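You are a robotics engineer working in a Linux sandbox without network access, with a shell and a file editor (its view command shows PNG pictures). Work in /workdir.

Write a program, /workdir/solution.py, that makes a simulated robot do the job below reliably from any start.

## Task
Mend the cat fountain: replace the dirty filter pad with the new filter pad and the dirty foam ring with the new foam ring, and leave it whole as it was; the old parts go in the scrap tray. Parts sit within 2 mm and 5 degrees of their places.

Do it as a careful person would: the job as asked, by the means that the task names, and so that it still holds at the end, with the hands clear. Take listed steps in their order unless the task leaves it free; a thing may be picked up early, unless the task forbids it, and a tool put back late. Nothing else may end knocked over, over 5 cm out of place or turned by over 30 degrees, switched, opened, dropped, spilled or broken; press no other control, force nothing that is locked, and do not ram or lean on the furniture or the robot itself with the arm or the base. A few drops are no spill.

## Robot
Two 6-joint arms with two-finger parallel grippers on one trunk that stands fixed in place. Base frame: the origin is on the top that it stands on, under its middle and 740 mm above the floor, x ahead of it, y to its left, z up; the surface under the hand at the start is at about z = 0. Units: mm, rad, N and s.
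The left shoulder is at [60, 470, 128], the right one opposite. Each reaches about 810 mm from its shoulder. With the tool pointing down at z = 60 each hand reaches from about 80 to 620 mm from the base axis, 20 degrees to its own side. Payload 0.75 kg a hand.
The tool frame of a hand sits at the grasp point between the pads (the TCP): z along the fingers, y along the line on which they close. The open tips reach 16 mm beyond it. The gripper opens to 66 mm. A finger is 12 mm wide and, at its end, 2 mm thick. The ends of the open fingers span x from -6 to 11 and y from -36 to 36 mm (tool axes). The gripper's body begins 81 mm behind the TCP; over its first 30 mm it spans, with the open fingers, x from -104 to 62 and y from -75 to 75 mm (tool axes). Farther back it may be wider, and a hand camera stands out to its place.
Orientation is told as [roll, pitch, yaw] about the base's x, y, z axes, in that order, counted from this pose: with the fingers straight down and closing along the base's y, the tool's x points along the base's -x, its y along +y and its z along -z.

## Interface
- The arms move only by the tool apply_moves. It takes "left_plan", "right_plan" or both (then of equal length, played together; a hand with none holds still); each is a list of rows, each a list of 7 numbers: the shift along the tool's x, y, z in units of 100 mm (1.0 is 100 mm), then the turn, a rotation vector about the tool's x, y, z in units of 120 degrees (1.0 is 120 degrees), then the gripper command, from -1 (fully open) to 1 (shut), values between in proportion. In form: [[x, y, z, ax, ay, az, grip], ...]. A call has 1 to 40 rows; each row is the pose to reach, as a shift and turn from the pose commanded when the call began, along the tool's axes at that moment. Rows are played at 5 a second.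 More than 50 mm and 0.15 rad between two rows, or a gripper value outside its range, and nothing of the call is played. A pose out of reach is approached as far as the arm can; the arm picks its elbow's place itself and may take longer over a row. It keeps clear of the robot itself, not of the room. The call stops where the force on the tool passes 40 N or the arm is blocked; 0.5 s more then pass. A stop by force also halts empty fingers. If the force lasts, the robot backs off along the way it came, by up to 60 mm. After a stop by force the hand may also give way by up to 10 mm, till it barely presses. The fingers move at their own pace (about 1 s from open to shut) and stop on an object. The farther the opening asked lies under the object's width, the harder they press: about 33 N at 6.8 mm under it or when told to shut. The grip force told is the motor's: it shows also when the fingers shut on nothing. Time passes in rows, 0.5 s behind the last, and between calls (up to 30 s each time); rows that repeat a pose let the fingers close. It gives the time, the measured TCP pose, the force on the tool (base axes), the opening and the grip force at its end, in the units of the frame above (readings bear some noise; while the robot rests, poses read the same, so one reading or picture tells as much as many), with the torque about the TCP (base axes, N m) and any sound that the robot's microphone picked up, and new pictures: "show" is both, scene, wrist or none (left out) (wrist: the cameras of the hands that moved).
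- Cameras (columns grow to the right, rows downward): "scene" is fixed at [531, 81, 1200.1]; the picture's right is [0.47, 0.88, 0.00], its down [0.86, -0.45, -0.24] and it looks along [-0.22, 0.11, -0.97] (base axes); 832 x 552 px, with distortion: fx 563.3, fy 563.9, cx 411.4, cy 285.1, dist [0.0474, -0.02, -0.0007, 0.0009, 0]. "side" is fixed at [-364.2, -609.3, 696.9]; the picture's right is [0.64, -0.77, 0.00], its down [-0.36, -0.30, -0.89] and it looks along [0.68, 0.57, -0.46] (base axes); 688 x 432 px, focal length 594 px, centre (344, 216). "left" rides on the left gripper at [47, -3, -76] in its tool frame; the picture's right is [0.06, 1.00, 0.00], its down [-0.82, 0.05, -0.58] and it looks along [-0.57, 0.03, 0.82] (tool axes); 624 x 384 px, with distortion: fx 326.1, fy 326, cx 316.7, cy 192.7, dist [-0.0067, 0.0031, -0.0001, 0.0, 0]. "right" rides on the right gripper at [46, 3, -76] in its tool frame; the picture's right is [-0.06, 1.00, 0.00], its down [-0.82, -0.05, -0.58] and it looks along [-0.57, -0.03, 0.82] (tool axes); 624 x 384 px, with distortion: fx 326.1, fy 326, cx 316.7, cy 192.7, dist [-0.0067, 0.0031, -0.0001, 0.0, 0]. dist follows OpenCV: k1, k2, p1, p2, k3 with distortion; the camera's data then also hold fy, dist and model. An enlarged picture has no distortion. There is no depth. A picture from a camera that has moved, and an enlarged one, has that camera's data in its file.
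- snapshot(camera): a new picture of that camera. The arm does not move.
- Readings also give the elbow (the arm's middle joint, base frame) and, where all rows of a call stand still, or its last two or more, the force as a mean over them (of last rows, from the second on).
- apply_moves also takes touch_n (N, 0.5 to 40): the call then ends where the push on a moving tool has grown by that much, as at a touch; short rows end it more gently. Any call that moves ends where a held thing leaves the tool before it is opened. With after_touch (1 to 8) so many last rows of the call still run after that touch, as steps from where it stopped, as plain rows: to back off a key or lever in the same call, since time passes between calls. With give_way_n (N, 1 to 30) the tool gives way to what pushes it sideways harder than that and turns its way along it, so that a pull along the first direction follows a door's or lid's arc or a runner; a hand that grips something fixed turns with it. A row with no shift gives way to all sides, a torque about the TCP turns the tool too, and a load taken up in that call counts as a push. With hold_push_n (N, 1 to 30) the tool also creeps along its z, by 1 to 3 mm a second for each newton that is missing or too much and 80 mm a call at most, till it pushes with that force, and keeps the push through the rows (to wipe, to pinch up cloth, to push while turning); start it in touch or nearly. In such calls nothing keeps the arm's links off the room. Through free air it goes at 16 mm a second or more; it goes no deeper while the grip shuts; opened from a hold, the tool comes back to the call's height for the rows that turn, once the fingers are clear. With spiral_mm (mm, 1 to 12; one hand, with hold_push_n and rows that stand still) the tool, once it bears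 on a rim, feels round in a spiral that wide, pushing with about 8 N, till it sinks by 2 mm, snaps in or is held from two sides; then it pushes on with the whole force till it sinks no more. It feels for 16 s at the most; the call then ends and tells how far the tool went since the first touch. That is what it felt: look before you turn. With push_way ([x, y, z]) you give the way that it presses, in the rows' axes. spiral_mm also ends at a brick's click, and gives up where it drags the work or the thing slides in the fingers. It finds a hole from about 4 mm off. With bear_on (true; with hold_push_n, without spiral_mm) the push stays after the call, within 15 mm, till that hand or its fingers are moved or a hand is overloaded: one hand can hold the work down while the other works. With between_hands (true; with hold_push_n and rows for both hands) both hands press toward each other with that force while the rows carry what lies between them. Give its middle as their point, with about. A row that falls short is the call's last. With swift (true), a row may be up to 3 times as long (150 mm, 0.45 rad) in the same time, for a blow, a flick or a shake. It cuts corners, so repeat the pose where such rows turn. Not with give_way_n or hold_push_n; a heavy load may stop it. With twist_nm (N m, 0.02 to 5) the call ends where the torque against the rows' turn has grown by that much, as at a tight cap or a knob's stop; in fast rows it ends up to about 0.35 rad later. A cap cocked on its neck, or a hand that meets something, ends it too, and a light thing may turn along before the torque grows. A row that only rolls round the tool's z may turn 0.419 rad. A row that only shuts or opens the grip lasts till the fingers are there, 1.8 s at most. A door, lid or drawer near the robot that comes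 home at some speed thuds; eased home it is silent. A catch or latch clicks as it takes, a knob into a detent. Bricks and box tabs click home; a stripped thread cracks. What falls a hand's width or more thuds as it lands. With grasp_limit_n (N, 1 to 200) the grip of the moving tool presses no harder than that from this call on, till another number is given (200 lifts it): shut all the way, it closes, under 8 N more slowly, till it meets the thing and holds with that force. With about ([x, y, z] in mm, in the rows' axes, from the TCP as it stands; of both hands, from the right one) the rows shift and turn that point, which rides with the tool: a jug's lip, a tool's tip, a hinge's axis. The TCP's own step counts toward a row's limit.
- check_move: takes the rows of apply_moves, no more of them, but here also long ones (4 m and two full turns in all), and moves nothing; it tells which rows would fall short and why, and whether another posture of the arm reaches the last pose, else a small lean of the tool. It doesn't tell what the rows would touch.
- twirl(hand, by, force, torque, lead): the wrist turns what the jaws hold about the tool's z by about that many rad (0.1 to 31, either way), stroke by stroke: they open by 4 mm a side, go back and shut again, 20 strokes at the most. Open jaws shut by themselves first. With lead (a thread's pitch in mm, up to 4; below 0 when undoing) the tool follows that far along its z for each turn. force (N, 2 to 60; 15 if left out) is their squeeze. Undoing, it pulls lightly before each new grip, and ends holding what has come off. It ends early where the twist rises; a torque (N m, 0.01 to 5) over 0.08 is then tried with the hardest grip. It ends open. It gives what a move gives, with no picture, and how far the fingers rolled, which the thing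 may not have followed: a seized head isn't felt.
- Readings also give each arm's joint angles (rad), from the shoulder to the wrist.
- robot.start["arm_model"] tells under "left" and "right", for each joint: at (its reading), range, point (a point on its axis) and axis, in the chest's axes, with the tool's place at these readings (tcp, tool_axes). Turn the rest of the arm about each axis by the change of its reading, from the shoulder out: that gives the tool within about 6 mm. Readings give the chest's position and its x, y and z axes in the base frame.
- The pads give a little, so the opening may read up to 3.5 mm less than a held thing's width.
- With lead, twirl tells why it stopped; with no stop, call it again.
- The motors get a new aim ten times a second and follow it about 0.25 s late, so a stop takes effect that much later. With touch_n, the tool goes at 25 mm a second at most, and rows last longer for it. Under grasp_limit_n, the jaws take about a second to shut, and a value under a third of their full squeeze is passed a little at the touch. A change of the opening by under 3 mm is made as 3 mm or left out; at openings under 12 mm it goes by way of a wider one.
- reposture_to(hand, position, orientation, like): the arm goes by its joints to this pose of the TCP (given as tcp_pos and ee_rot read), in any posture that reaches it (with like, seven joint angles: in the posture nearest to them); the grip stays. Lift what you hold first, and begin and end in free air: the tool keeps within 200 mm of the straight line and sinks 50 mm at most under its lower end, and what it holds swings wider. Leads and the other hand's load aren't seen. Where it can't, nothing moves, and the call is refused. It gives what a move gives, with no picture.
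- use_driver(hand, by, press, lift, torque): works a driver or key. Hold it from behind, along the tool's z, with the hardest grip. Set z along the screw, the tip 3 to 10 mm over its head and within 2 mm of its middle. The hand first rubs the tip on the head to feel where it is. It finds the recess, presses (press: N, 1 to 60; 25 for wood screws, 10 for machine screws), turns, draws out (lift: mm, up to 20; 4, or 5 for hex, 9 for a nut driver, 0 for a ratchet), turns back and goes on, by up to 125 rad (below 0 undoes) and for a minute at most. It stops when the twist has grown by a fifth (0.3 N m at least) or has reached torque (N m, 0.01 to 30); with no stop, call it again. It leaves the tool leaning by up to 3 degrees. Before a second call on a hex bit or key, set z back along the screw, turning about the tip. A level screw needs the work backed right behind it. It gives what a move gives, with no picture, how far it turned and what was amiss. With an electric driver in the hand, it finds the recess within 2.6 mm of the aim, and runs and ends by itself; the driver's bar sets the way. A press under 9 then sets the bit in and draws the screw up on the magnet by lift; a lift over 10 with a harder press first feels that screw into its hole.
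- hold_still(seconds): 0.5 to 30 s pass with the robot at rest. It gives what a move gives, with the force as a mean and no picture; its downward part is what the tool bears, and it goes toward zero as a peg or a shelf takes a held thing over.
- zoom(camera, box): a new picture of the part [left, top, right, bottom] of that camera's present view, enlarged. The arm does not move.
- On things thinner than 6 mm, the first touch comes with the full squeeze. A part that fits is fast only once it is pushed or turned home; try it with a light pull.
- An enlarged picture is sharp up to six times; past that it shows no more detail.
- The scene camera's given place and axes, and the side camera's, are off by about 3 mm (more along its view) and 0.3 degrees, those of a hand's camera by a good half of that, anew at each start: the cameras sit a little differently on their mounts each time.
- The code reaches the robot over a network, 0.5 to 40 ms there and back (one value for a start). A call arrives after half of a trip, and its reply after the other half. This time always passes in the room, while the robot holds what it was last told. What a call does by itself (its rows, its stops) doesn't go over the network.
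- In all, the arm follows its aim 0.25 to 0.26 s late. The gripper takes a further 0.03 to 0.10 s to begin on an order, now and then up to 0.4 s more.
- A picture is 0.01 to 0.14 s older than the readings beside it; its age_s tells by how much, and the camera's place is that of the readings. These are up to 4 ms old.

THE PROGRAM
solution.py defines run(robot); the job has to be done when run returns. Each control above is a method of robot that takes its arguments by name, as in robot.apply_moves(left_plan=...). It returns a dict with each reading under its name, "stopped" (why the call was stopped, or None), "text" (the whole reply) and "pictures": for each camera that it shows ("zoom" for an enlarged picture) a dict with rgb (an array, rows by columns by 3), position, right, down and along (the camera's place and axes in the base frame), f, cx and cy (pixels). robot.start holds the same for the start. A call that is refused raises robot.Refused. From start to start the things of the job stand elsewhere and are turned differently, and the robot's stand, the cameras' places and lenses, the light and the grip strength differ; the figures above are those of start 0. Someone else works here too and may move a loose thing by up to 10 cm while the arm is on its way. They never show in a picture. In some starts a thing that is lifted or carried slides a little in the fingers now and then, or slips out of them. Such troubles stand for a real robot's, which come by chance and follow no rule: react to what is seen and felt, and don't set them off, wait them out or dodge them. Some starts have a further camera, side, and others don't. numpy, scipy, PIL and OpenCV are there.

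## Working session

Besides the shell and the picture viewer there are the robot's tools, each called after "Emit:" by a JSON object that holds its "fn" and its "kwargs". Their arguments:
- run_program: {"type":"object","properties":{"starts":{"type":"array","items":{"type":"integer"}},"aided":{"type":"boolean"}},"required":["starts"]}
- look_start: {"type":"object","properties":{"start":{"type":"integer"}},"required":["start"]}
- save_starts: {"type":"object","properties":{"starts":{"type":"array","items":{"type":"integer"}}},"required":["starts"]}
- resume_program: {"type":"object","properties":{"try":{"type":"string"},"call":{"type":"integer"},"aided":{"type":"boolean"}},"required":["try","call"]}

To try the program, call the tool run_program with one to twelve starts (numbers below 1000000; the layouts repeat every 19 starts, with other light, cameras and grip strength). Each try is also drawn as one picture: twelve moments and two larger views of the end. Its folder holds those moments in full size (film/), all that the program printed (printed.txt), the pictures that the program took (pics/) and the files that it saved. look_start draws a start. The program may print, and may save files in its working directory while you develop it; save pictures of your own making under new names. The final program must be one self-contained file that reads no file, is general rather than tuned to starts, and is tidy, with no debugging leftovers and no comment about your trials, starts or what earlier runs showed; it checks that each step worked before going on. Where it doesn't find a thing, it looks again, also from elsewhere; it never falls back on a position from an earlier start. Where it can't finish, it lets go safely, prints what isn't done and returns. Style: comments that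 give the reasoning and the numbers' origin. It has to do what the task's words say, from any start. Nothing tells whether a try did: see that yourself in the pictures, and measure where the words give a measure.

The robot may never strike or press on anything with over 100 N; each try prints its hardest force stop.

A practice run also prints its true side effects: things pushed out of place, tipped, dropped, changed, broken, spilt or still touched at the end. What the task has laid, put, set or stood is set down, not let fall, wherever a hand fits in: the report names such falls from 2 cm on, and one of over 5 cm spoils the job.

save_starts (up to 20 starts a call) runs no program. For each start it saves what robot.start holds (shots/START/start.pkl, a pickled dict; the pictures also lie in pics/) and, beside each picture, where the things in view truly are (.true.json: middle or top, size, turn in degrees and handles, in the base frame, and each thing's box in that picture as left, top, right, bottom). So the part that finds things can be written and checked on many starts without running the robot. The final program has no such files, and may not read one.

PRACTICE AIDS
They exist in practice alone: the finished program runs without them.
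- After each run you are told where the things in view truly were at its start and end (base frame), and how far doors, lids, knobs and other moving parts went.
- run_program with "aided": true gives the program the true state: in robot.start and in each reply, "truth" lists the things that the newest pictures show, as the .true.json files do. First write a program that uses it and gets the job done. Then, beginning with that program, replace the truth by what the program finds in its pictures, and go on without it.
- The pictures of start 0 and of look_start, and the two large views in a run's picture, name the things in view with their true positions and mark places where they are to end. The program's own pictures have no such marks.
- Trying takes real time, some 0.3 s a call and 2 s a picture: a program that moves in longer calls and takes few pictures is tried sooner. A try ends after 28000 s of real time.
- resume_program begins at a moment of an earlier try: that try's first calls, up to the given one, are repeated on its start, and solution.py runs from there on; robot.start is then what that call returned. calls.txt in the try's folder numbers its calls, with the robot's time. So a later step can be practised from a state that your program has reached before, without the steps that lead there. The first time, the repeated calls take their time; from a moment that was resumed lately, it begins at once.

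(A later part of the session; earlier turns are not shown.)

```bash
cd /workdir && cat src/40_arm.py dev/hooks.py; cat dev/lg dev/ev; cat dev/core.py
```

```text
# ---------------------------------------------------------------- the arms
# Link sizes and ranges are those of robot.start["arm_model"], written as one chain that serves both arms:
# base about z, shoulder and elbow about y, wrist about x, y and x.

UPPER_ARM = np.array([59.55, 0.0, 300.0])
FOREARM, WRIST = 300.0, 199.7
WRIST_TO_TOOL = np.array([[0.0, 0, 1], [0, 1, 0], [-1, 0, 0]])
LOWEST = np.array([-2.95, -1.75, -1.2, -2.9, 0.15, -2.9])       # the ranges, less a margin; the elbow never quite
HIGHEST = np.array([2.95, 1.17, 1.48, 2.9, 2.14, 2.9])          # straightens, and the wrist stays bent
FULL_OPENING = 66.0
PINCH = np.array([2.5, 0.0, 8.0])       # the middle of the fingertips' flat faces, in the tool's frame

# A finger, with y counted from its gripping face: the hulls of its blade and its carriage, and three edges near its tip.
FINGER_HULLS = [[(-2.5, 0, 16), (8, 0, 16), (8, 4.5, 16), (-2.5, 4.5, 16), (19, 5, -33), (19, 24, -33), (-27, 6, -58),
                 (-27, 26, -58), (19, 6, -58), (19, 26, -58)],
                list(itertools.product((-27, 27), (13, 42), (-50, -62))) + [(19, 10, -35), (19, 24, -35)]]
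FINGER_EDGES = [((-2, 0.2, 15), (-14, 3.4, -20), 20), ((-1, 0.15, 16), (7, 0.15, 16), 6),
                ((7.85, 4.5, 15.3), (15.15, 18, -19), 20)]


def on_both_fingers(points, opening):
    points = np.array(points, float) + [0, opening / 2, 0]
    return points, points * [1, -1, 1]


def chain(q):
    """The tool's place (from the shoulder) and axes at the angles q; q may be an array of postures."""
    upper = turn_z(q[..., 0]) @ turn_y(q[..., 1])
    fore = upper @ turn_y(q[..., 2])
    hand = fore @ turn_x(q[..., 3]) @ turn_y(q[..., 4]) @ turn_x(q[..., 5])
    return upper @ UPPER_ARM + FOREARM * fore[..., 0] + WRIST * hand[..., 0], hand @ WRIST_TO_TOOL


def unchain(pose):
    """The angles that put the tool at this pose (from the shoulder), elbow up. Too far a pose gives a straight arm."""
    wrist = pose.at(-WRIST)
    upper, span = norm(UPPER_ARM), norm(wrist)
    lift = math.atan2(wrist[2], math.hypot(wrist[0], wrist[1]))
    at_shoulder = math.acos(np.clip((upper ** 2 + span ** 2 - FOREARM ** 2) / (2 * upper * span), -1, 1))
    at_wrist = math.acos(np.clip((FOREARM ** 2 + span ** 2 - upper ** 2) / (2 * FOREARM * span), -1, 1))
    base, fore = math.atan2(wrist[1], wrist[0]), at_wrist - lift
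    shoulder = math.atan2(UPPER_ARM[2], UPPER_ARM[0]) - lift - at_shoulder
    rest = (turn_z(base) @ turn_y(fore)).T @ pose.R @ WRIST_TO_TOOL.T
    return np.array([base, shoulder, fore - shoulder, math.atan2(rest[1, 0], -rest[2, 0]),
                     math.acos(np.clip(rest[0, 0], -1, 1)), math.atan2(rest[0, 1], rest[0, 2])])


def hand_axes(yaw, lean=0.0):
    """The fingers point down, and by lean toward yaw; the camera is then on the near side."""
    return turn_z(yaw) @ turn_y(-lean) @ TOOL_DOWN


class Calibration:
    """The hand truly lies several degrees from where it is read. Errors in the joints' zeros and in the seats of the
    base and the tool explain that to about 0.3 mm. They are solved from all that the hand's camera has seen: each
    thing stands upright at a known height, and stays in one place as long as it bears the same label."""

    DOUBT = np.r_[np.array([2, 1, 1, 4, 4, 3]) * DEG, 6, 6, 4, 0.6 * DEG, 0.6 * DEG, 3, 3, 4, [0.4 * DEG] * 3]
    MISFIT = 30         # a true sighting adds about 5 to the sum of squares

    def __init__(self, shoulder):
        self.shoulder = shoulder
        self.errors = np.zeros(len(self.DOUBT))
        self.records = []       # (joints, the thing's pose in the tool's frame, whitening, label, height)
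        self.anchors = {}       # label: its place as known beforehand; that ties the arm's frame to the scene's
        self.places = {}        # label: solved place
        self.cost = 0.0

    def frames(self, errors):
        return (Pose(self.shoulder + errors[6:9], turn([errors[9], errors[10], 0])),
                Pose(errors[11:14], turn(errors[14:])))

    def tool(self, q):
        base, seat = self.frames(self.errors)
        return base * Pose(*chain(q + self.errors[:6])) * seat

    def joints(self, tool):
        base, seat = self.frames(self.errors)
        return unchain(base.inverse() * tool * seat.inverse()) - self.errors[:6]

    def add(self, q, seen, thing, height):
        """Takes the sighting in, unless it contradicts the earlier ones. Tells whether it did."""
        doubt = np.linalg.inv(seen.weight + np.diag(1 / spread(100, 100, 50, 50) ** 2)) + np.diag(thing.roughness ** 2)
        whitening = np.linalg.cholesky(np.linalg.inv(doubt[:5, :5])).T
        record = (q, self.tool(q).inverse() * seen.pose, whitening, thing.label, height)
        self.anchors.setdefault(thing.label, thing.pose.p[:2])
        attempts = [(self.records, self.places, self.cost)]
        if 0 < len(self.records) < 3:           # so few may be the ones at fault: then start afresh
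            attempts.append(([], {}, 0.0))
        for records, places, cost in attempts:
            solved = self.solve(records + [record], {thing.label: seen.pose.p[:2], **places})
            if solved[2] < cost + self.MISFIT:
                self.records = records + [record]
                self.errors, self.places, self.cost = solved
                return True
        return False

    def solve(self, records, places):
        q, poses, whitening, labels, heights = zip(*records)
        q, whitening = np.array(q), np.array(whitening)
        names = list(places)
        which = np.array([names.index(label) for label in labels])
        anchors = np.array([self.anchors[name] for name in names])
        feet, axes = np.array([pose.p for pose in poses]), np.array([pose.R[:, 2] for pose in poses])
        count = len(self.DOUBT)

        def misfits(unknowns):
            errors, spots = unknowns[:count] * self.DOUBT, unknowns[count:].reshape(-1, 2)
            base, seat = self.frames(errors)
            p, R = chain(q + errors[:6])
            foot = base.carry(p + np.einsum("nij,nj->ni", R, seat.carry(feet)))
            axis = np.einsum("nij,nj->ni", R, axes @ seat.R.T) @ base.R.T
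            off = np.column_stack([foot[:, :2] - spots[which], foot[:, 2] - heights, -axis[:, 1], axis[:, 0]])
            # The scene camera is good to 4 mm. Its pull levels off, as the thing may have been moved since.
            pull = (spots - anchors) / 4
            pull /= np.sqrt(1 + (pull ** 2).sum(1, keepdims=True) / 12)
            return np.concatenate([np.einsum("nij,nj->ni", whitening, off).ravel(), unknowns[:count], pull.ravel()])

        unknowns = np.r_[self.errors / self.DOUBT, np.ravel(list(places.values()))]
        for _ in range(6):
            now = misfits(unknowns)
            slopes = np.column_stack([(misfits(unknowns + 1e-4 * unit) - now) / 1e-4
                                      for unit in np.eye(len(unknowns))])
            step = np.linalg.solve(slopes.T @ slopes + 1e-4 * np.eye(len(unknowns)), -slopes.T @ now)
            unknowns += step
            if np.abs(step).max() < 0.02:
                break
        spots = unknowns[count:].reshape(-1, 2)
        return unknowns[:count] * self.DOUBT, dict(zip(names, spots)), float((misfits(unknowns) ** 2).sum())


class Link:
    """The robot, with its latest readings."""

    def __init__(self, robot):
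        self.robot, self.readings = robot, robot.start

    def call(self, control, **arguments):
        try:
            reply = getattr(self.robot, control)(**arguments)
        except self.robot.Refused as refusal:
            raise Setback(f"{control} was refused: {refusal}") from refusal
        if "left_tcp_pos" in reply:
            self.readings = reply
        return reply


def eased(length, stride):
    """Fractions of a way, one for each row: a brisk start and a slow arrival, since a joint that comes in fast
    overshoots into its friction band."""
    marks, left = [], length
    while left > 0.3:
        left -= min(stride, 4 + 1.5 * (length - left), 0.7 + 0.4 * left)
        marks.append(1 - max(left, 0) / length)
    return marks[:-1] + [1.0]


class Arm:
    """Moves the true hand. Friction leaves each joint short of its command by an angle that depends on the way it
    turns, so each command leads by that angle, which is learnt from the moves through free air."""

    BAND = np.array([0.15, 0.9, 0.3, 0.1, 0.2, 0.12]) * DEG     # typical half widths of the friction bands
    SAG = np.array([0.0, -0.5, -0.3, 0.0, 0.0, 0.0]) * DEG      # and their typical middles
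    STILL = np.array([0.02, 0.08, 0.04, 0.04, 0.04, 0.1]) * DEG     # not worth moving for: 0.5 mm at the most

    def __init__(self, link, side):
        self.link, self.side = link, side
        start = link.robot.start
        self.shoulder = np.round(np.add(start["chest position"], start["arm_model"][side]["point"][1]))
        self.calibration = Calibration(self.shoulder)
        self.lead = {1: self.SAG + self.BAND, -1: self.SAG - self.BAND}
        self.aim = self.joints()            # the posture that is commanded
        self.opening = FULL_OPENING
        self.held, self.grip = None, None   # the part in the fingers and its pose in the tool's frame
        self.mount = self.read_pose().inverse() * View(start["pictures"][side]).camera     # in the tool's frame

    def reading(self, name):
        return np.array(self.link.readings[f"{self.side}_{name}"], float)

    def read_pose(self):
        return Pose(self.reading("tcp_pos"), Rotation.from_euler("xyz", self.reading("ee_rot")).as_matrix() @ TOOL_DOWN)

    def joints(self):
        return unchain(self.read_pose().moved(-self.shoulder))

    def pose(self):
        return self.calibration.tool(self.joints())

    def has_measured(self, thing):
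        return thing.label in self.calibration.places

    def bearing(self, point):
        return math.atan2(point[1] - self.shoulder[1], point[0] - self.shoulder[0])

    def reaches(self, pose):
        q = self.calibration.joints(pose)
        # With the wrist nearer than 110 mm to the base's axis, the hand comes too close to its own arm.
        return bool(np.all((q > LOWEST) & (q < HIGHEST))) and apart(pose.at(-WRIST), self.shoulder) > 110

    def take_command(self):
        """Rows count from the commanded pose, which is not reported. This makes it the pose that is read."""
        self.aim = self.joints()
        self.link.call("reposture_to", hand=self.side, position=self.reading("tcp_pos").tolist(),
                       orientation=self.reading("ee_rot").tolist(), like=self.reading("joint angles").tolist())

    def plan(self, commands):
        """These postures as rows, in the form of a call's arguments."""
        origin = Pose(*chain(self.aim)).inverse()
        steps = [origin * Pose(*chain(q)) for q in commands]
        return {f"{self.side}_plan": [[*(step.p / 100).tolist(), *(turn_vector(step.R) / (120 * DEG)).tolist(),
                                       1 - 2 * self.opening / FULL_OPENING] for step in steps]}

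    def can_follow(self, poses):
        """Only the robot knows how near it lets an arm come to its body."""
        reply = self.link.call("check_move", **self.plan([self.calibration.joints(pose) for pose in poses]))
        return "fall short" not in reply["text"]

    def play(self, commands, **options):
        """Sends postures in calls of 40 rows, none longer than the robot allows. Gives the reason if it stopped."""
        rows = []
        for last, q in zip([self.aim] + commands, commands):
            count = int(way_length(Pose(*chain(last)), Pose(*chain(q))) / 35) + 1
            rows.extend(np.linspace(last, q, count + 1)[1:])
        for first in range(0, len(rows), 40):
            batch = rows[first:first + 40]
            stopped = self.link.call("apply_moves", **self.plan(batch), **options)["stopped"]
            self.aim = self.joints() if stopped else batch[-1]
            if stopped:
                return stopped
        return None

    def follow(self, poses, free=True):
        """Leads the hand through these poses, one a row. free: it will touch nothing on the way."""
        farthest = self.joints()
        lead = np.clip(self.aim - farthest, self.lead[-1], self.lead[1])
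        way, commands = np.zeros(6), []
        for pose in poses:
            q = self.calibration.joints(pose)
            gone = q - farthest
            moving = (np.abs(gone) > self.STILL) | (gone * way > 0)
            way[moving], farthest[moving] = np.sign(gone[moving]), q[moving]
            lead = np.select([way > 0, way < 0], [self.lead[1], self.lead[-1]], lead)
            commands.append(q + lead)
        stopped = self.play(commands + commands[-1:])
        if stopped:
            raise Setback(f"the {self.side} arm was stopped: {stopped}")
        if free:
            self.learn(way, q - self.joints())

    def learn(self, way, short):
        """Part of a miss is laid to the band's width and part to its middle, which the other way shares."""
        short = np.clip(short, -self.BAND - 0.2 * DEG, self.BAND + 0.2 * DEG)
        for sign in (1, -1):
            self.lead[sign] = self.lead[sign] + np.select([way == sign, way == -sign], [0.7, 0.3]) * short
        middle = (self.lead[1] + self.lead[-1]) / 2
        half = np.clip((self.lead[1] - self.lead[-1]) / 2, 0.2 * self.BAND, 2.5 * self.BAND)
        self.lead = {1: middle + half, -1: middle - half}

    def along(self, corners, stride=20.0, free=True):
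        """From where the hand is by way of these poses, at up to stride mm a row."""
        corners = [self.pose()] + corners
        marks = np.cumsum([0] + [way_length(a, b) + 1e-6 for a, b in zip(corners, corners[1:])])
        poses = []
        for part in np.interp(np.array(eased(marks[-1], stride)) * marks[-1], marks, range(len(corners))):
            leg = min(int(part), len(corners) - 2)
            poses.append(between(corners[leg], corners[leg + 1], part - leg))
        self.follow(poses, free)

    def line(self, goal, stride=20.0, free=True):
        self.along([goal], stride, free)

    def settle(self, goal, point=PINCH, across=0.6, height=1.5):
        """Corrects until this point of the tool's frame is that near to where the goal has it."""
        for _ in range(4):
            off = self.pose().carry(point) - goal.carry(point)
            if norm(off[:2]) < across and abs(off[2]) < height:
                return
            self.line(goal)

    def set_fingers(self, opening):
        """Gives the opening that the fingers come to. 15 N hold the steel dome well and spare the plastic parts."""
        self.opening = float(np.clip(opening, 0, FULL_OPENING))
        self.play([self.aim] * 2, grasp_limit_n=15)
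        return float(self.reading("width"))

    def picture(self):
        return View(self.link.call("snapshot", camera=self.side)["pictures"][self.side])

    def look(self):
        """A picture from the hand, with the camera where it truly is and the fingers masked out."""
        view = self.picture()
        view.joints = self.joints()
        for hull in FINGER_HULLS:
            for corners in on_both_fingers(hull, self.reading("width")):
                local = self.mount.inverse().carry(corners)
                pixels = view.centre + view.focal * local[:, :2] / local[:, 2:]
                cv2.fillConvexPoly(view.hidden, cv2.convexHull(np.round(pixels).astype(np.int32)), 1)
        view.hidden = cv2.dilate(view.hidden, np.ones((7, 7), np.uint8))
        return self.placed(view)

    def placed(self, view):
        view.camera = self.calibration.tool(view.joints) * self.mount
        return view

    def find_fingers(self):
        """The camera sits up to 4 mm off on its mount. The open fingers in its picture tell how."""
        view = self.picture()
        view.camera = self.mount
        edges = [segment(a, b, count) for *ends, count in FINGER_EDGES for a, b in on_both_fingers(ends, FULL_OPENING)]
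        seen = search(view, Model([(Shape(marks=joined(edges)), Pose())]), Pose(), spread(3, 3, 0.2, 0.2), 5,
                      depths=(-4, -2, 0, 2, 4))
        if seen.share > 0.7:
            self.mount = seen.pose.inverse() * self.mount

    def skin(self, opening):
        """Points all over the hand and what it holds, in the tool's frame, for keeping clear of things."""
        blade = [(x, y, z) for z in np.linspace(16, -58, 9) for x in np.linspace(-2.5, 8, 3) + np.array([-0.34, 0, 0.22])
                 * (16 - z) for y in (0, 4.5 + 0.4 * (16 - z))]
        carriage = list(itertools.product((-27, 0, 27), (13, 28, 42), (-50,)))
        body = itertools.product(np.linspace(-104, 62, 12), np.linspace(-75, 75, 11), (-81, -111))
        camera = itertools.product((47, 58, 70), (-15, 0, 15), (-74, -98))
        points = [*on_both_fingers(blade + carriage, opening), list(body), list(camera)]
        if self.held:
            points.append(self.grip.carry(self.held.shape.skin[::5]))
        return np.concatenate(points)

    def arc(self, start, goal, pull):
        """A way round the shoulder, drawn in by pull mm at its middle, as a function of 0 to 1."""
        ends = []
        for pose in (start, goal):
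            bearing, yaw = self.bearing(pose.p), Pose(R=pose.R @ TOOL_DOWN).yaw
            slant = turn_vector(turn_z(-yaw) @ pose.R @ TOOL_DOWN)
            ends.append(np.r_[bearing, apart(pose.p, self.shoulder), pose.p[2], bearing + wrap(yaw - bearing), slant])

        def pose_at(t):
            bearing, radius, z, yaw, *slant = ends[0] + t * (ends[1] - ends[0])
            place = self.shoulder + (radius - pull * math.sin(math.pi * t)) * heading(bearing)
            return Pose([place[0], place[1], z], turn_z(yaw) @ turn(slant) @ TOOL_DOWN)
        return pose_at


# ======== development hooks (not part of the final program)
import pickle as _pk, time as _tm, functools as _ft, traceback as _tb, os as _os
np.set_printoptions(precision=2, suppress=True, linewidth=200)
class _D:
    f = None; depth = 0; calls = 0; truth = {}; job = None; pic = 0; t0 = _tm.process_time(); time = 0; last_pic = ''
def _log(*a):
    if _D.f is None: _D.f = open('log.txt', 'w')
    print(f"{_D.calls:4d} {_D.time:6.1f} {_tm.process_time()-_D.t0:5.0f}s " + '  ' * _D.depth + ' '.join(str(x) for x in a), file=_D.f, flush=True)
def _fmt(x):
    if isinstance(x, Pose): return f"<{x.p} tilt{x.tilt/DEG:.1f} yaw{x.yaw/DEG:.1f}>" if x.R[2,2] > 0 else f"<H{x.p} lean{180-x.tilt/DEG:.1f} yaw{Pose(R=x.R@TOOL_DOWN).yaw/DEG:.0f}>"
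    if isinstance(x, Thing): return x.name
    if isinstance(x, Arm): return x.side
    if isinstance(x, Sighting): return f"[{_fmt(x.pose)} share{x.share:.2f} n{x.count}]"
    if isinstance(x, (float, np.floating)): return f"{x:.2f}"
    if isinstance(x, (tuple, list)) and len(x) < 5: return '(' + ','.join(_fmt(y) for y in x) + ')'
    if isinstance(x, View): return getattr(x, 'tag', 'view')
    if callable(x) or isinstance(x, (Model, list)) or (isinstance(x, np.ndarray) and x.size > 6): return '.'
    return str(x)
def _trace(cls, name, after=None, quiet=False):
    f = getattr(cls, name, None)
    if f is None: return
    @_ft.wraps(f)
    def g(self, *a, **k):
        if not quiet: _log(name, *[_fmt(x) for x in a])
        _D.depth += 1
        try: r = f(self, *a, **k)
        except Exception as e:
            _D.depth -= 1; _log('!!', name, type(e).__name__, e); raise
        _D.depth -= 1
        if after:
            t = after(self, r, *a, **k)
            if t: _log(name if quiet else '=', t)
        return r
    setattr(cls, name, g)
_TN = {'fountain': 'cat fountain bowl', 'new foam ring': 'foam ring', 'new filter pad': 'filter pad'}
def _true(thing):
    t = _D.truth.get(_TN.get(thing.name, thing.name))
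    if not t: return ''
    c = np.array(t.get('centre', t.get('top')))
    return f"true{c} foot{t.get('foot_top_z',[0])[0]} tilt{t.get('tilt')} yaw{t['yaw']}"
_call = Link.call
def _link_call(self, control, **k):
    r = _call(self, control, **k); _D.calls += 1; _D.time = r.get('time', _D.time); _D.text = r.get('text', '')
    for t in r.get('truth') or []:
        if 'top' in t: continue
        o = _D.truth.get(t['name']); _D.truth[t['name']] = t
        held = [_TN.get(a.held.name, a.held.name) for a in (_D.job.left, _D.job.right) if a.held] if _D.job else []
        c = lambda t: np.array(t.get('centre', t.get('top')))
        if o and t['name'] not in held and (norm(c(o) - c(t)) > 1.5 or abs(wrap(o['yaw'] - t['yaw'], 360)) > 2):
            _log('TRUTH', t['name'], c(o), o['yaw'], '->', c(t), t['yaw'], 'tilt', t.get('tilt'))
    if r.get('stopped'): _log('STOPPED', r['stopped'])
    if r.get('sound'): _log('SOUND', r['sound'])
    return r
Link.call = _link_call
_vinit = View.__init__
def _view_init(self, picture):
    _vinit(self, picture); _D.pic += 1; self.tag = f"v{_D.pic:03d}"; _D.last_pic = self.tag
View.__init__ = _view_init
_search = search
def search(view, model, guess, doubt, *a, **k):
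    r = _search(view, model, guess, doubt, *a, **k)
    _log('search', view.tag, _fmt(r), 'd', r.pose.p - guess.p)
    _D.n = getattr(_D, 'n', 0) + 1
    _os.makedirs('v', exist_ok=True)
    if not getattr(view, 'saved', False):
        view.saved = True; cv2.imwrite(f'v/{view.tag}.png', view.rgb[..., ::-1])
    slim = lambda s: dict(outline=s.outline, circles=s.circles, walls=s.walls, marks=s.marks, period=s.period)
    pp = lambda p: (p.p, p.R)
    _D.recs = getattr(_D, 'recs', [])
    with open('searches.pkl', 'ab') as f:
        _pk.dump(dict(tag=view.tag, cam=pp(view.camera), focal=view.focal, centre=view.centre, dist=view.dist, hidden=cv2.imencode('.png', view.hidden)[1], joints=view.joints,
                      bodies=[(slim(s), pp(p)) for s, p in model.bodies], others=[(slim(s), pp(p)) for s, p in model.others], guess=pp(guess), doubt=doubt, a=a, k=k, pose=pp(r.pose), share=r.share, count=r.count), f)
    return r
def _off(arm, goal): return f"off{arm.pose().p-goal.p} {turn_vector(arm.pose().R@goal.R.T)/DEG} F{arm.reading('force')} w{arm.reading('width')}"
_trace(Arm, 'along', lambda s, r, c, *a, **k: f"{_fmt(c[-1])} {_off(s, c[-1])}", quiet=True)
_trace(Arm, 'set_fingers', lambda s, r, *a, **k: f"{a} -> {r} gf{s.reading('gripper_force')}", quiet=True)
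_trace(Calibration, 'add', lambda s, r, q, seen, t, h: f"{r} {_fmt(seen)} label{t.label} cost{s.cost:.0f} n{len(s.records)} place{s.places.get(t.label)}", quiet=True)
_trace(World, 'sight', lambda s, r, arm, thing, *a, **k: f"{r} {_fmt(thing.pose)} {_true(thing)}")
_trace(World, 'discover', lambda s, r, view, thing, *a, **k: f"{r} {_fmt(thing.pose)} {_true(thing)}")
_trace(World, 'trace', lambda s, r, view, thing, *a, **k: f"{r} {_fmt(thing.pose)} {_true(thing)}")
_trace(Arm, 'can_follow', lambda s, r, *a, **k: '' if r else 'REJECT ' + _D.text[:150], quiet=True)
_trace(Job, 'check_grip', lambda s, r, arm: f"grip pinch{arm.grip.at(arm.held.pinch)-PINCH} axis{arm.grip.R[:,2]/DEG} {_true(arm.held)}")
_trace(Job, 'lower', lambda s, r, *a, **k: _fmt(r))
for _n in [n for n, v in vars(Job).items() if callable(v) and n not in ('__init__', 'check_grip', 'lower', 'travel', 'viewpoints', 'places', 'seat_for', 'survey', 'grips', 'routes', 'views', 'other', 'high_pose', 'free_points', 'tray_points', 'undone')]: _trace(Job, _n)
_recover = Job.recover
def _rec(self):
    _D.rec = getattr(_D, 'rec', 0) + 1
    if _D.rec < 6:
        for cam in ('scene', 'left'):
            r = self.link.call('snapshot', camera=cam); cv2.imwrite(f'rec{_D.rec}_{cam}.png', r['pictures'][cam]['rgb'][..., ::-1])
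    return _recover(self)
Job.recover = _rec
_jinit = Job.__init__
def _job_init(self, robot): _D.job = self; _jinit(self, robot)
Job.__init__ = _job_init
_run = run
def run(robot):
    _D.truth.update({t['name']: t for t in robot.start.get('truth') or [] if 'top' not in t})
    try: _run(robot)
    except Exception:
        _log(_tb.format_exc()); print(_tb.format_exc().splitlines()[-1][-120:])
    print('calls', _D.calls, 'time', round(_D.time), 'cpu', round(_tm.process_time() - _D.t0))
#!/bin/sh
# lg run from to [pattern to drop]
awk -v a=$2 -v b=$3 '$1>=a && $1<=b' /workdir/runs/$1*/log.txt | grep -v -E "${4:-^$}" | sed -E 's/^ *([0-9]+) +[0-9.]+ +[0-9]+s/\1/; s/  */ /g; s/\[ /[/g; s/ \]/]/g' | cut -c1-200
#!/bin/sh
# ev run : the events of each start
for d in /workdir/runs/$1*; do echo "== $(basename $d) $(tail -1 $d/printed.txt)"; awk '/!!/{ if (last==$1) next; last=$1 } /TRUTH|STOPPED|SOUND|!!|add False|REJECT/' $d/log.txt | sed -E 's/^ *([0-9]+) +[0-9.]+ +[0-9]+s/\1/; s/  */ /g; s/\[ /[/g; s/ \]/]/g; s/; the commanded pose.*//' | cut -c1-${3:-140} | head -${2:-12}; done
import pickle,glob,json,sys,time
from PIL import Image
for f in sorted(glob.glob('/workdir/src/*.py')): exec(compile(open(f).read(),f,'exec'))
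np.set_printoptions(precision=2,suppress=True,linewidth=170)
def load(f): return pickle.load(open(f,'rb'))
def overlay(view,model,pose,k=1,img=None,crop=False):
    v=cv2.resize(view.rgb,None,fx=k,fy=k,interpolation=cv2.INTER_CUBIC) if img is None else img
    p,t=model.visible_edges(view,pose)
    if len(p)==0: return v
    px,n=pixels_and_normals(view,pose,p,t); o,s=edge_candidates(view,px,n,3)
    good=((s>0)&(abs(o)<0.9)).any(1)
    for q,g in zip(px,good): cv2.circle(v,tuple(int(round(x)) for x in (q+0.5)*k-0.5),0 if k<2 else 1,(0,255,0) if g else (255,0,0),-1)
    if crop:
        a=np.maximum(px.min(0)*k-20,0).astype(int); b=(px.max(0)*k+20).astype(int); v=v[a[1]:b[1],a[0]:b[0]]
    return v
def sheet(ims,out,cols=3,w=600,h=None):
    h=h or int(w*0.62); W=Image.new('RGB',(w*cols,h*((len(ims)+cols-1)//cols)))
    for k,i in enumerate(ims):
        i=Image.fromarray(i); s=min(w/i.width,h/i.height); W.paste(i.resize((max(1,int(i.width*s)),max(1,int(i.height*s))),Image.LANCZOS),(w*(k%cols),h*(k//cols)))
    W.save(out)
def truths(s): return {t['name']:t for f in glob.glob(f'/workdir/shots/{s}/pics/*.true.json') for t in json.load(open(f))['things']}
def searches(run):
    out=[]
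    with open(f'/workdir/runs/{run}/searches.pkl','rb') as f:
        while True:
            try: out.append(pickle.load(f))
            except EOFError: return out
def revive(run,r):
    rgb=cv2.imread(f"/workdir/runs/{run}/v/{r['tag']}.png")[...,::-1]
    p,R=r['cam']; v=View(dict(rgb=rgb,position=p,right=R[:,0],down=R[:,1],along=R[:,2],f=r['focal'][0],fy=r['focal'][1],cx=r['centre'][0]+.5,cy=r['centre'][1]+.5,dist=r['dist']))
    v.hidden=cv2.imdecode(r['hidden'],0); v.joints=r['joints']
    m=Model([(Shape(**s),Pose(*p)) for s,p in r['bodies']],[(Shape(**s),Pose(*p)) for s,p in r['others']])
    return v,m
def show(run,tags,out='/tmp/m.png',cols=3,w=620,k=2,crop=False,which=-1):
    S=searches(run); ims=[]
    for t in tags:
        r=[r for r in S if r['tag']==t][which]; v,m=revive(run,r); ims.append(overlay(v,m,Pose(*r['pose']),k,crop=crop))
    sheet(ims,out,cols,w)
```

```bash
cd /workdir && ls runs | tail -8; grep -n "dirty foam ring" runs/017_start2/log.txt | head -10 | cut -c1-200; grep -n "sight\b\|= True\|= False" runs/017_start2/log.txt | grep -i "= " | sed -E 's/  */ /g' | cut -c1-220 | head -60
```

```text
015_start1
015_start2
015_start3
015_start4
015_start5
016_start3
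017_start2
017_start3
471: 262  398.6    27s   insist . dirty foam ring
472: 262  398.6    27s     scrap dirty foam ring
473: 262  398.6    27s       fetch left dirty foam ring
474: 262  398.6    27s         take_over left dirty foam ring
476: 262  398.6    27s         pick left dirty foam ring .
477: 262  398.6    27s           locate left dirty foam ring
479: 265  402.1    27s             sight left dirty foam ring 20 v066
486: 268  407.2    27s           sight left dirty foam ring
491: 269  407.2    27s         !! pick Setback the dirty foam ring is no longer there
492: 269  407.2    27s       !! fetch Setback the dirty foam ring is no longer there
11: 8 5.8 7s = True <[194.95 115.92 0. ] tilt0.0 yaw0.0> true[187. 117. 69.] foot0.0 tilt0 yaw-122.0
14: 9 5.8 7s = True <[ 448.23 -120.25 0. ] tilt0.0 yaw89.7> 
17: 10 5.8 12s = True <[294.68 512.19 0. ] tilt0.0 yaw-10.0> true[286. 514. 11.] foot0.0 tilt0 yaw-10.0
20: 11 5.8 14s = True <[367.68 325.22 0. ] tilt0.0 yaw0.0> true[359. 326. 13.] foot0.0 tilt0 yaw-87.0
27: 14 26.2 14s = True <[194.42 116.24 0. ] tilt0.0 yaw0.0> true[187. 117. 69.] foot0.0 tilt0 yaw-122.0
33: 17 30.5 15s = True <[193.96 116.78 0. ] tilt0.0 yaw0.0> true[187. 117. 69.] foot0.0 tilt0 yaw-122.0
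39: 20 36.0 15s = True <[193.83 117.09 0. ] tilt0.0 yaw0.0> true[187. 117. 69.] foot0.0 tilt0 yaw-122.0
45: 23 40.2 16s = True <[193.74 117.41 0. ] tilt0.0 yaw0.0> true[187. 117. 69.] foot0.0 tilt0 yaw-122.0
52: 26 45.2 16s = True <[365.11 326.92 0. ] tilt0.0 yaw0.0> true[359. 326. 13.] foot0.0 tilt0 yaw-87.0
58: 29 50.4 16s = True <[364.93 326.92 0. ] tilt0.0 yaw0.0> true[359. 326. 13.] foot0.0 tilt0 yaw-87.0
65: 32 54.7 16s = True <[292.48 512.25 0. ] tilt0.0 yaw-9.5> true[286. 514. 11.] foot0.0 tilt0 yaw-10.0
71: 35 59.9 16s = True <[292.37 512.21 0. ] tilt0.0 yaw-9.8> true[286. 514. 11.] foot0.0 tilt0 yaw-10.0
90: 52 87.6 17s = True <[194.52 116.46 122. ] tilt0.0 yaw27.8> true[187. 117. 139.] foot122.0 tilt0 yaw-122.0
97: 56 91.5 17s = True <[194.52 115.84 122. ] tilt0.0 yaw28.2> true[187. 117. 139.] foot122.0 tilt0 yaw-122.0
130: 76 120.2 18s = True <[ 44.7 154.36 0. ] tilt0.0 yaw-62.1> true[ 36. 155. 17.] foot0.0 tilt0 yaw148.0
143: 79 126.3 18s = True <[195.01 116.08 74. ] tilt0.0 yaw0.0> true[187. 117. 98.] foot74.0 tilt0 yaw-122.0
150: 83 130.6 18s = True <[195.2 115.79 74. ] tilt0.0 yaw0.0> true[187. 117. 98.] foot74.0 tilt0 yaw-122.0
187: 107 164.3 19s = True <[385.06 185.18 0. ] tilt0.0 yaw27.7> true[377. 186. 24.] foot0.0 tilt0 yaw-94.0
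200: 110 168.4 19s = True <[194.64 115.96 67.5 ] tilt0.0 yaw-1.5> true[187. 117. 78.] foot67.0 tilt0 yaw-122.0
207: 114 173.4 19s = True <[194.69 115.97 67.5 ] tilt0.0 yaw-1.7> true[187. 117. 78.] foot67.0 tilt0 yaw-122.0
222: 123 184.2 20s = True <[194.44 115.78 67.5 ] tilt0.0 yaw-1.6> true[187. 117. 78.] foot67.0 tilt0 yaw-122.0
256: 143 214.4 20s = True <[159.87 -80.27 0. ] tilt0.0 yaw-11.9> true[152. -79. 11.] foot0.0 tilt0 yaw-132.0
266: 149 230.8 21s = True <[159.18 -80.85 0. ] tilt0.0 yaw-6.9> true[152. -79. 11.] foot0.0 tilt0 yaw-132.0
272: 152 234.9 21s = True <[159.42 -80.51 0. ] tilt0.0 yaw-8.8> true[152. -79. 11.] foot0.0 tilt0 yaw-132.0
278: 155 240.0 22s = True <[159.49 -80.11 0. ] tilt0.0 yaw-12.1> true[152. -79. 11.] foot0.0 tilt0 yaw-132.0
284: 158 244.6 22s = True <[ 447.92 -120.72 0. ] tilt0.0 yaw90.3> true[ 440. -120. 15.] foot0.0 tilt0 yaw-90.0
291: 161 248.8 22s = True <[159.51 -79.62 0. ] tilt0.0 yaw-11.8> true[152. -79. 11.] foot0.0 tilt0 yaw-132.0
297: 165 252.6 22s = True <[159.17 -79. 0. ] tilt0.0 yaw-11.8> true[152. -79. 11.] foot0.0 tilt0 yaw-132.0
333: 188 283.8 23s = True <[ 448.22 -161.34 4. ] tilt0.0 yaw-49.9> true[ 440. -161. 15.] foot4.0 tilt0 yaw-170.0
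347: 193 296.3 23s = True <[193.97 116.45 64. ] tilt0.0 yaw-1.7> true[186. 118. 81.] foot64.0 tilt0 yaw-122.0
354: 197 300.8 24s = True <[194.17 116.51 64. ] tilt0.0 yaw-1.8> true[186. 118. 81.] foot64.0 tilt0 yaw-122.0
366: 203 308.7 24s = True <[193.86 116.22 64. ] tilt0.0 yaw-1.8> true[186. 118. 81.] foot64.0 tilt0 yaw-122.0
398: 222 340.4 25s = True <[476.15 585.25 0. ] tilt0.0 yaw82.0> true[469. 585. 17.] foot0.0 tilt0 yaw-38.0
411: 225 347.3 25s = True <[193.82 116.82 15.01] tilt0.7 yaw-6.0> true[187. 117. 37.] foot12.0 tilt0 yaw-122.0
418: 229 351.2 26s = True <[194.83 115.89 13.8 ] tilt0.7 yaw-5.3> true[187. 117. 37.] foot12.0 tilt0 yaw-122.0
435: 240 365.5 26s = True <[194.59 115.78 11.7 ] tilt0.0 yaw-5.3> true[187. 117. 37.] foot12.0 tilt0 yaw-122.0
470: 262 398.6 27s = True <[240.91 269.11 0. ] tilt0.0 yaw15.8> true[233. 270. 25.] foot0.0 tilt0 yaw-101.0
483: 265 402.1 27s = True <[194.07 117.76 19.56] tilt1.4 yaw-4.5> true[187. 117. 30.] foot17.0 tilt0 yaw-122.0
490: 269 407.2 27s = False <[193.95 117.72 19.56] tilt1.4 yaw-4.5> true[187. 117. 30.] foot17.0 tilt0 yaw-122.0
508: 274 410.5 28s = True <[194.04 117.37 18.8 ] tilt1.7 yaw-5.0> true[187. 117. 30.] foot17.0 tilt0 yaw-122.0
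515: 278 414.6 28s = False <[193.99 117.37 18.8 ] tilt1.7 yaw-5.0> true[187. 117. 30.] foot17.0 tilt0 yaw-122.0
533: 283 417.9 29s = True <[194.61 115.76 17. ] tilt0.0 yaw-5.0> true[187. 117. 30.] foot17.0 tilt0 yaw-122.0
540: 287 422.2 29s = False <[194.58 115.81 17. ] tilt0.0 yaw-5.0> true[187. 117. 30.] foot17.0 tilt0 yaw-122.0
558: 292 425.5 29s = True <[193.85 117.62 19.83] tilt1.4 yaw-9.5> true[187. 117. 30.] foot17.0 tilt0 yaw-122.0
565: 296 429.8 30s = False <[193.85 117.61 19.83] tilt1.4 yaw-9.5> true[187. 117. 30.] foot17.0 tilt0 yaw-122.0
583: 301 433.1 30s = True <[194.06 117.68 18.98] tilt1.7 yaw-10.4> true[187. 117. 30.] foot17.0 tilt0 yaw-122.0
590: 305 437.2 30s = False <[194.04 117.73 18.98] tilt1.7 yaw-10.4> true[187. 117. 30.] foot17.0 tilt0 yaw-122.0
608: 310 440.4 31s = True <[194.01 117.41 18.76] tilt1.7 yaw-13.3> true[187. 117. 30.] foot17.0 tilt0 yaw-122.0
615: 314 444.6 31s = False <[194.02 117.43 18.76] tilt1.7 yaw-13.3> true[187. 117. 30.] foot17.0 tilt0 yaw-122.0
633: 317 447.7 31s = True <[193.72 118.78 21.69] tilt1.7 yaw-16.4> true[187. 117. 30.] foot17.0 tilt0 yaw-122.0
640: 321 451.8 32s = False <[193.72 118.78 21.69] tilt1.7 yaw-16.4> true[187. 117. 30.] foot17.0 tilt0 yaw-122.0
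658: 324 454.8 32s = True <[193.64 118.39 21.45] tilt1.6 yaw-21.6> true[187. 117. 30.] foot17.0 tilt0 yaw-122.0
665: 328 459.1 32s = False <[193.63 118.38 21.45] tilt1.6 yaw-21.6> true[187. 117. 30.] foot17.0 tilt0 yaw-122.0
```

```bash
cd /workdir && dev/lg 017_start2 262 270 | head -30; dev/lg 017_start2 222 242 | head -40
```

```text
262 search v065 [<[240.96 269.1 -0.03] tilt0.1 yaw13.0> share0.95 n176] d [0.96 -0.9 -0.03]
262 add True [<[240.96 269.1 -0.03] tilt0.1 yaw13.0> share0.95 n176] label24 cost49 n26 place[240.91 269.11]
262 = True <[240.91 269.11 0.] tilt0.0 yaw15.8> true[233. 270. 25.] foot0.0 tilt0 yaw-101.0
262 insist . dirty foam ring
262 scrap dirty foam ring
262 fetch left dirty foam ring
262 take_over left dirty foam ring
262 rest right
262 pick left dirty foam ring .
262 locate left dirty foam ring
264 along <H[179.79 161.65 194.89] lean0.0 yaw-69> off[-0.33 -0.01 -1.68] [-0.02 0.03 -0.08] F[-1.2 7.8 -4.4] w45.9
265 sight left dirty foam ring 20 v066
265 search v066 [<[194.89 115.83 -0.73] tilt0.1 yaw-4.0> share0.88 n524] d [0.24 0.13 -0.73]
265 add True [<[195. 115.55 -0.91] tilt0.1 yaw-4.0> share0.88 n376] label23 cost53 n27 place[194.82 115.62]
265 search v066 [<[194.07 117.76 19.56] tilt1.4 yaw-4.5> share0.97 n163] d [-0.75 2.14 2.56]
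265 = True <[194.07 117.76 19.56] tilt1.4 yaw-4.5> true[187. 117. 30.] foot17.0 tilt0 yaw-122.0
266 set_fingers (73.0,) -> 66.0 gf0.1
268 along <H[193.86 118.2 174.32] lean24.6 yaw-69> off[-1.07 0.61 1.11] [0.17 -0.06 -0.37] F[4.2 -9.4 2.9] w66.0
268 sight left dirty foam ring
269 search v067 [<[194.56 115.98 -0.12] tilt0.1 yaw0.9> share0.70 n194] d [-0.26 0.36 -0.12]
269 add True [<[194.55 115.98 -0.12] tilt0.1 yaw0.9> share0.70 n194] label23 cost54 n28 place[194.7 115.58]
269 search v067 [<[193.95 117.72 19.56] tilt1.4 yaw-4.5> share0.00 n0] d [0. 0. 0.]
269 = False <[193.95 117.72 19.56] tilt1.4 yaw-4.5> true[187. 117. 30.] foot17.0 tilt0 yaw-122.0
269 !! pick Setback the dirty foam ring is no longer there
269 !! fetch Setback the dirty foam ring is no longer there
269 !! scrap Setback the dirty foam ring is no longer there
222 search v058 [<[476.9 585.3 -1.72] tilt0.4 yaw82.0> share0.97 n446] d [1.9 0.3 -1.72]
222 add True [<[476.9 585.3 -1.72] tilt0.4 yaw82.0> share0.97 n446] label22 cost38 n22 place[476.15 585.25]
222 = True <[476.15 585.25 0.] tilt0.0 yaw82.0> true[469. 585. 17.] foot0.0 tilt0 yaw-38.0
222 insist . pump cage
222 park pump cage
222 fetch left pump cage
222 take_over left pump cage
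222 rest right
222 pick left pump cage .
222 locate left pump cage
224 along <H[179.66 161.55 194.89] lean0.0 yaw-69> off[0.23 1.66 3.93] [-0.3 0.12 0.26] F[1.6 -3. -3.9] w49.0
225 sight left pump cage 20 v059
225 search v059 [<[194.33 116.28 1.28] tilt0.3 yaw7.6> share0.85 n539] d [-0.16 0.69 1.28]
225 add True [<[194.48 115.96 0.51] tilt0.2 yaw3.5> share0.82 n338] label21 cost39 n23 place[194.4 115.81]
225 search v059 [<[193.82 116.82 15.01] tilt0.7 yaw-6.0> share0.91 n207] d [-0.57 1.01 3.31]
225 = True <[193.82 116.82 15.01] tilt0.7 yaw-6.0> true[187. 117. 37.] foot12.0 tilt0 yaw-122.0
226 set_fingers (46.0,) -> 45.9 gf0.1
228 along <H[194.74 115.17 174.03] lean0.7 yaw-69> off[-1.39 -0.43 1.38] [-0.47 -0.3 0.01] F[-1.6 5.4 1.] w45.9
228 sight left pump cage
229 search v060 [<[195. 115.87 0.17] tilt0.2 yaw5.3> share0.87 n425] d [0.61 0.06 0.17]
229 add True [<[195.16 115.68 -0.34] tilt0.3 yaw7.0> share0.83 n262] label21 cost43 n24 place[194.62 115.74]
229 search v060 [<[194.83 115.89 13.8] tilt0.7 yaw-5.3> share0.98 n169] d [0.78 -0.86 -1.2]
229 = True <[194.83 115.89 13.8] tilt0.7 yaw-5.3> true[187. 117. 37.] foot12.0 tilt0 yaw-122.0
230 along <H[195.29 115.35 172.82] lean0.7 yaw-69> off[0.83 0.11 0.92] [-0.28 -0. 0.12] F[-2.5 6.2 -1.9] w45.9
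231 along <H[195.29 115.35 172.82] lean0.7 yaw-69> off[1.04 0.92 -0.47] [0.26 0.2 -0.04] F[-3.2 8.7 -2.9] w45.9
232 along <H[195.29 115.35 172.82] lean0.7 yaw-69> off[-0.85 0.01 -0.37] [0.25 -0.11 -0.56] F[3.5 -7. 0.4] w45.9
233 along <H[195.29 115.35 172.82] lean0.7 yaw-69> off[0.25 -0.19 -0.17] [0.15 -0.03 0.13] F[1.7 -6.5 0.3] w45.9
233 lower left <H[195.25 114.49 103.83] lean0.7 yaw-69>
234 along <H[195.28 115.16 157.65] lean0.7 yaw-69> off[1.94 -1.12 1.7] [-0.23 0.02 0.09] F[-0.1 -1.4 3.9] w45.9
235 along <H[195.28 114.97 142.65] lean0.7 yaw-69> off[1.25 -1.26 2.41] [-0.4 -0.03 0.06] F[0.5 0.3 3.9] w45.9
236 along <H[195.27 114.79 127.65] lean0.7 yaw-69> off[0.46 0.62 0.74] [-0.19 0.06 0.08] F[0.4 -1.3 4.4] w45.9
237 along <H[195.26 114.6 112.65] lean0.7 yaw-69> off[0.65 -0.33 1.65] [-0.42 0.04 0.05] F[1.8 -0.5 4.7] w45.9
238 along <H[195.25 114.51 105.83] lean0.7 yaw-69> off[0.65 -1.11 2.09] [-0.43 0.05 0.03] F[1.2 -1. 4.] w45.9
239 along <H[195.25 114.49 103.83] lean0.7 yaw-69> off[0.56 -1.27 1.09] [-0.3 0.03 -0.03] F[1.1 -1.1 4.6] w45.9
239 = 0.00
239 sight left pump cage
240 search v061 [<[194.64 115.65 -0.7] tilt0.2 yaw3.1> share0.82 n353] d [0.02 -0.09 -0.7]
240 add True [<[194.65 115.55 -0.73] tilt0.1 yaw3.1> share0.76 n204] label21 cost48 n25 place[194.65 115.7]
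240 search v061 [<[194.66 115.76 11.2] tilt0.1 yaw-9.3> share0.95 n152] d [-0.2 -0.1 -2.6]
240 = True <[194.59 115.78 11.7] tilt0.0 yaw-5.3> true[187. 117. 37.] foot12.0 tilt0 yaw-122.0
```

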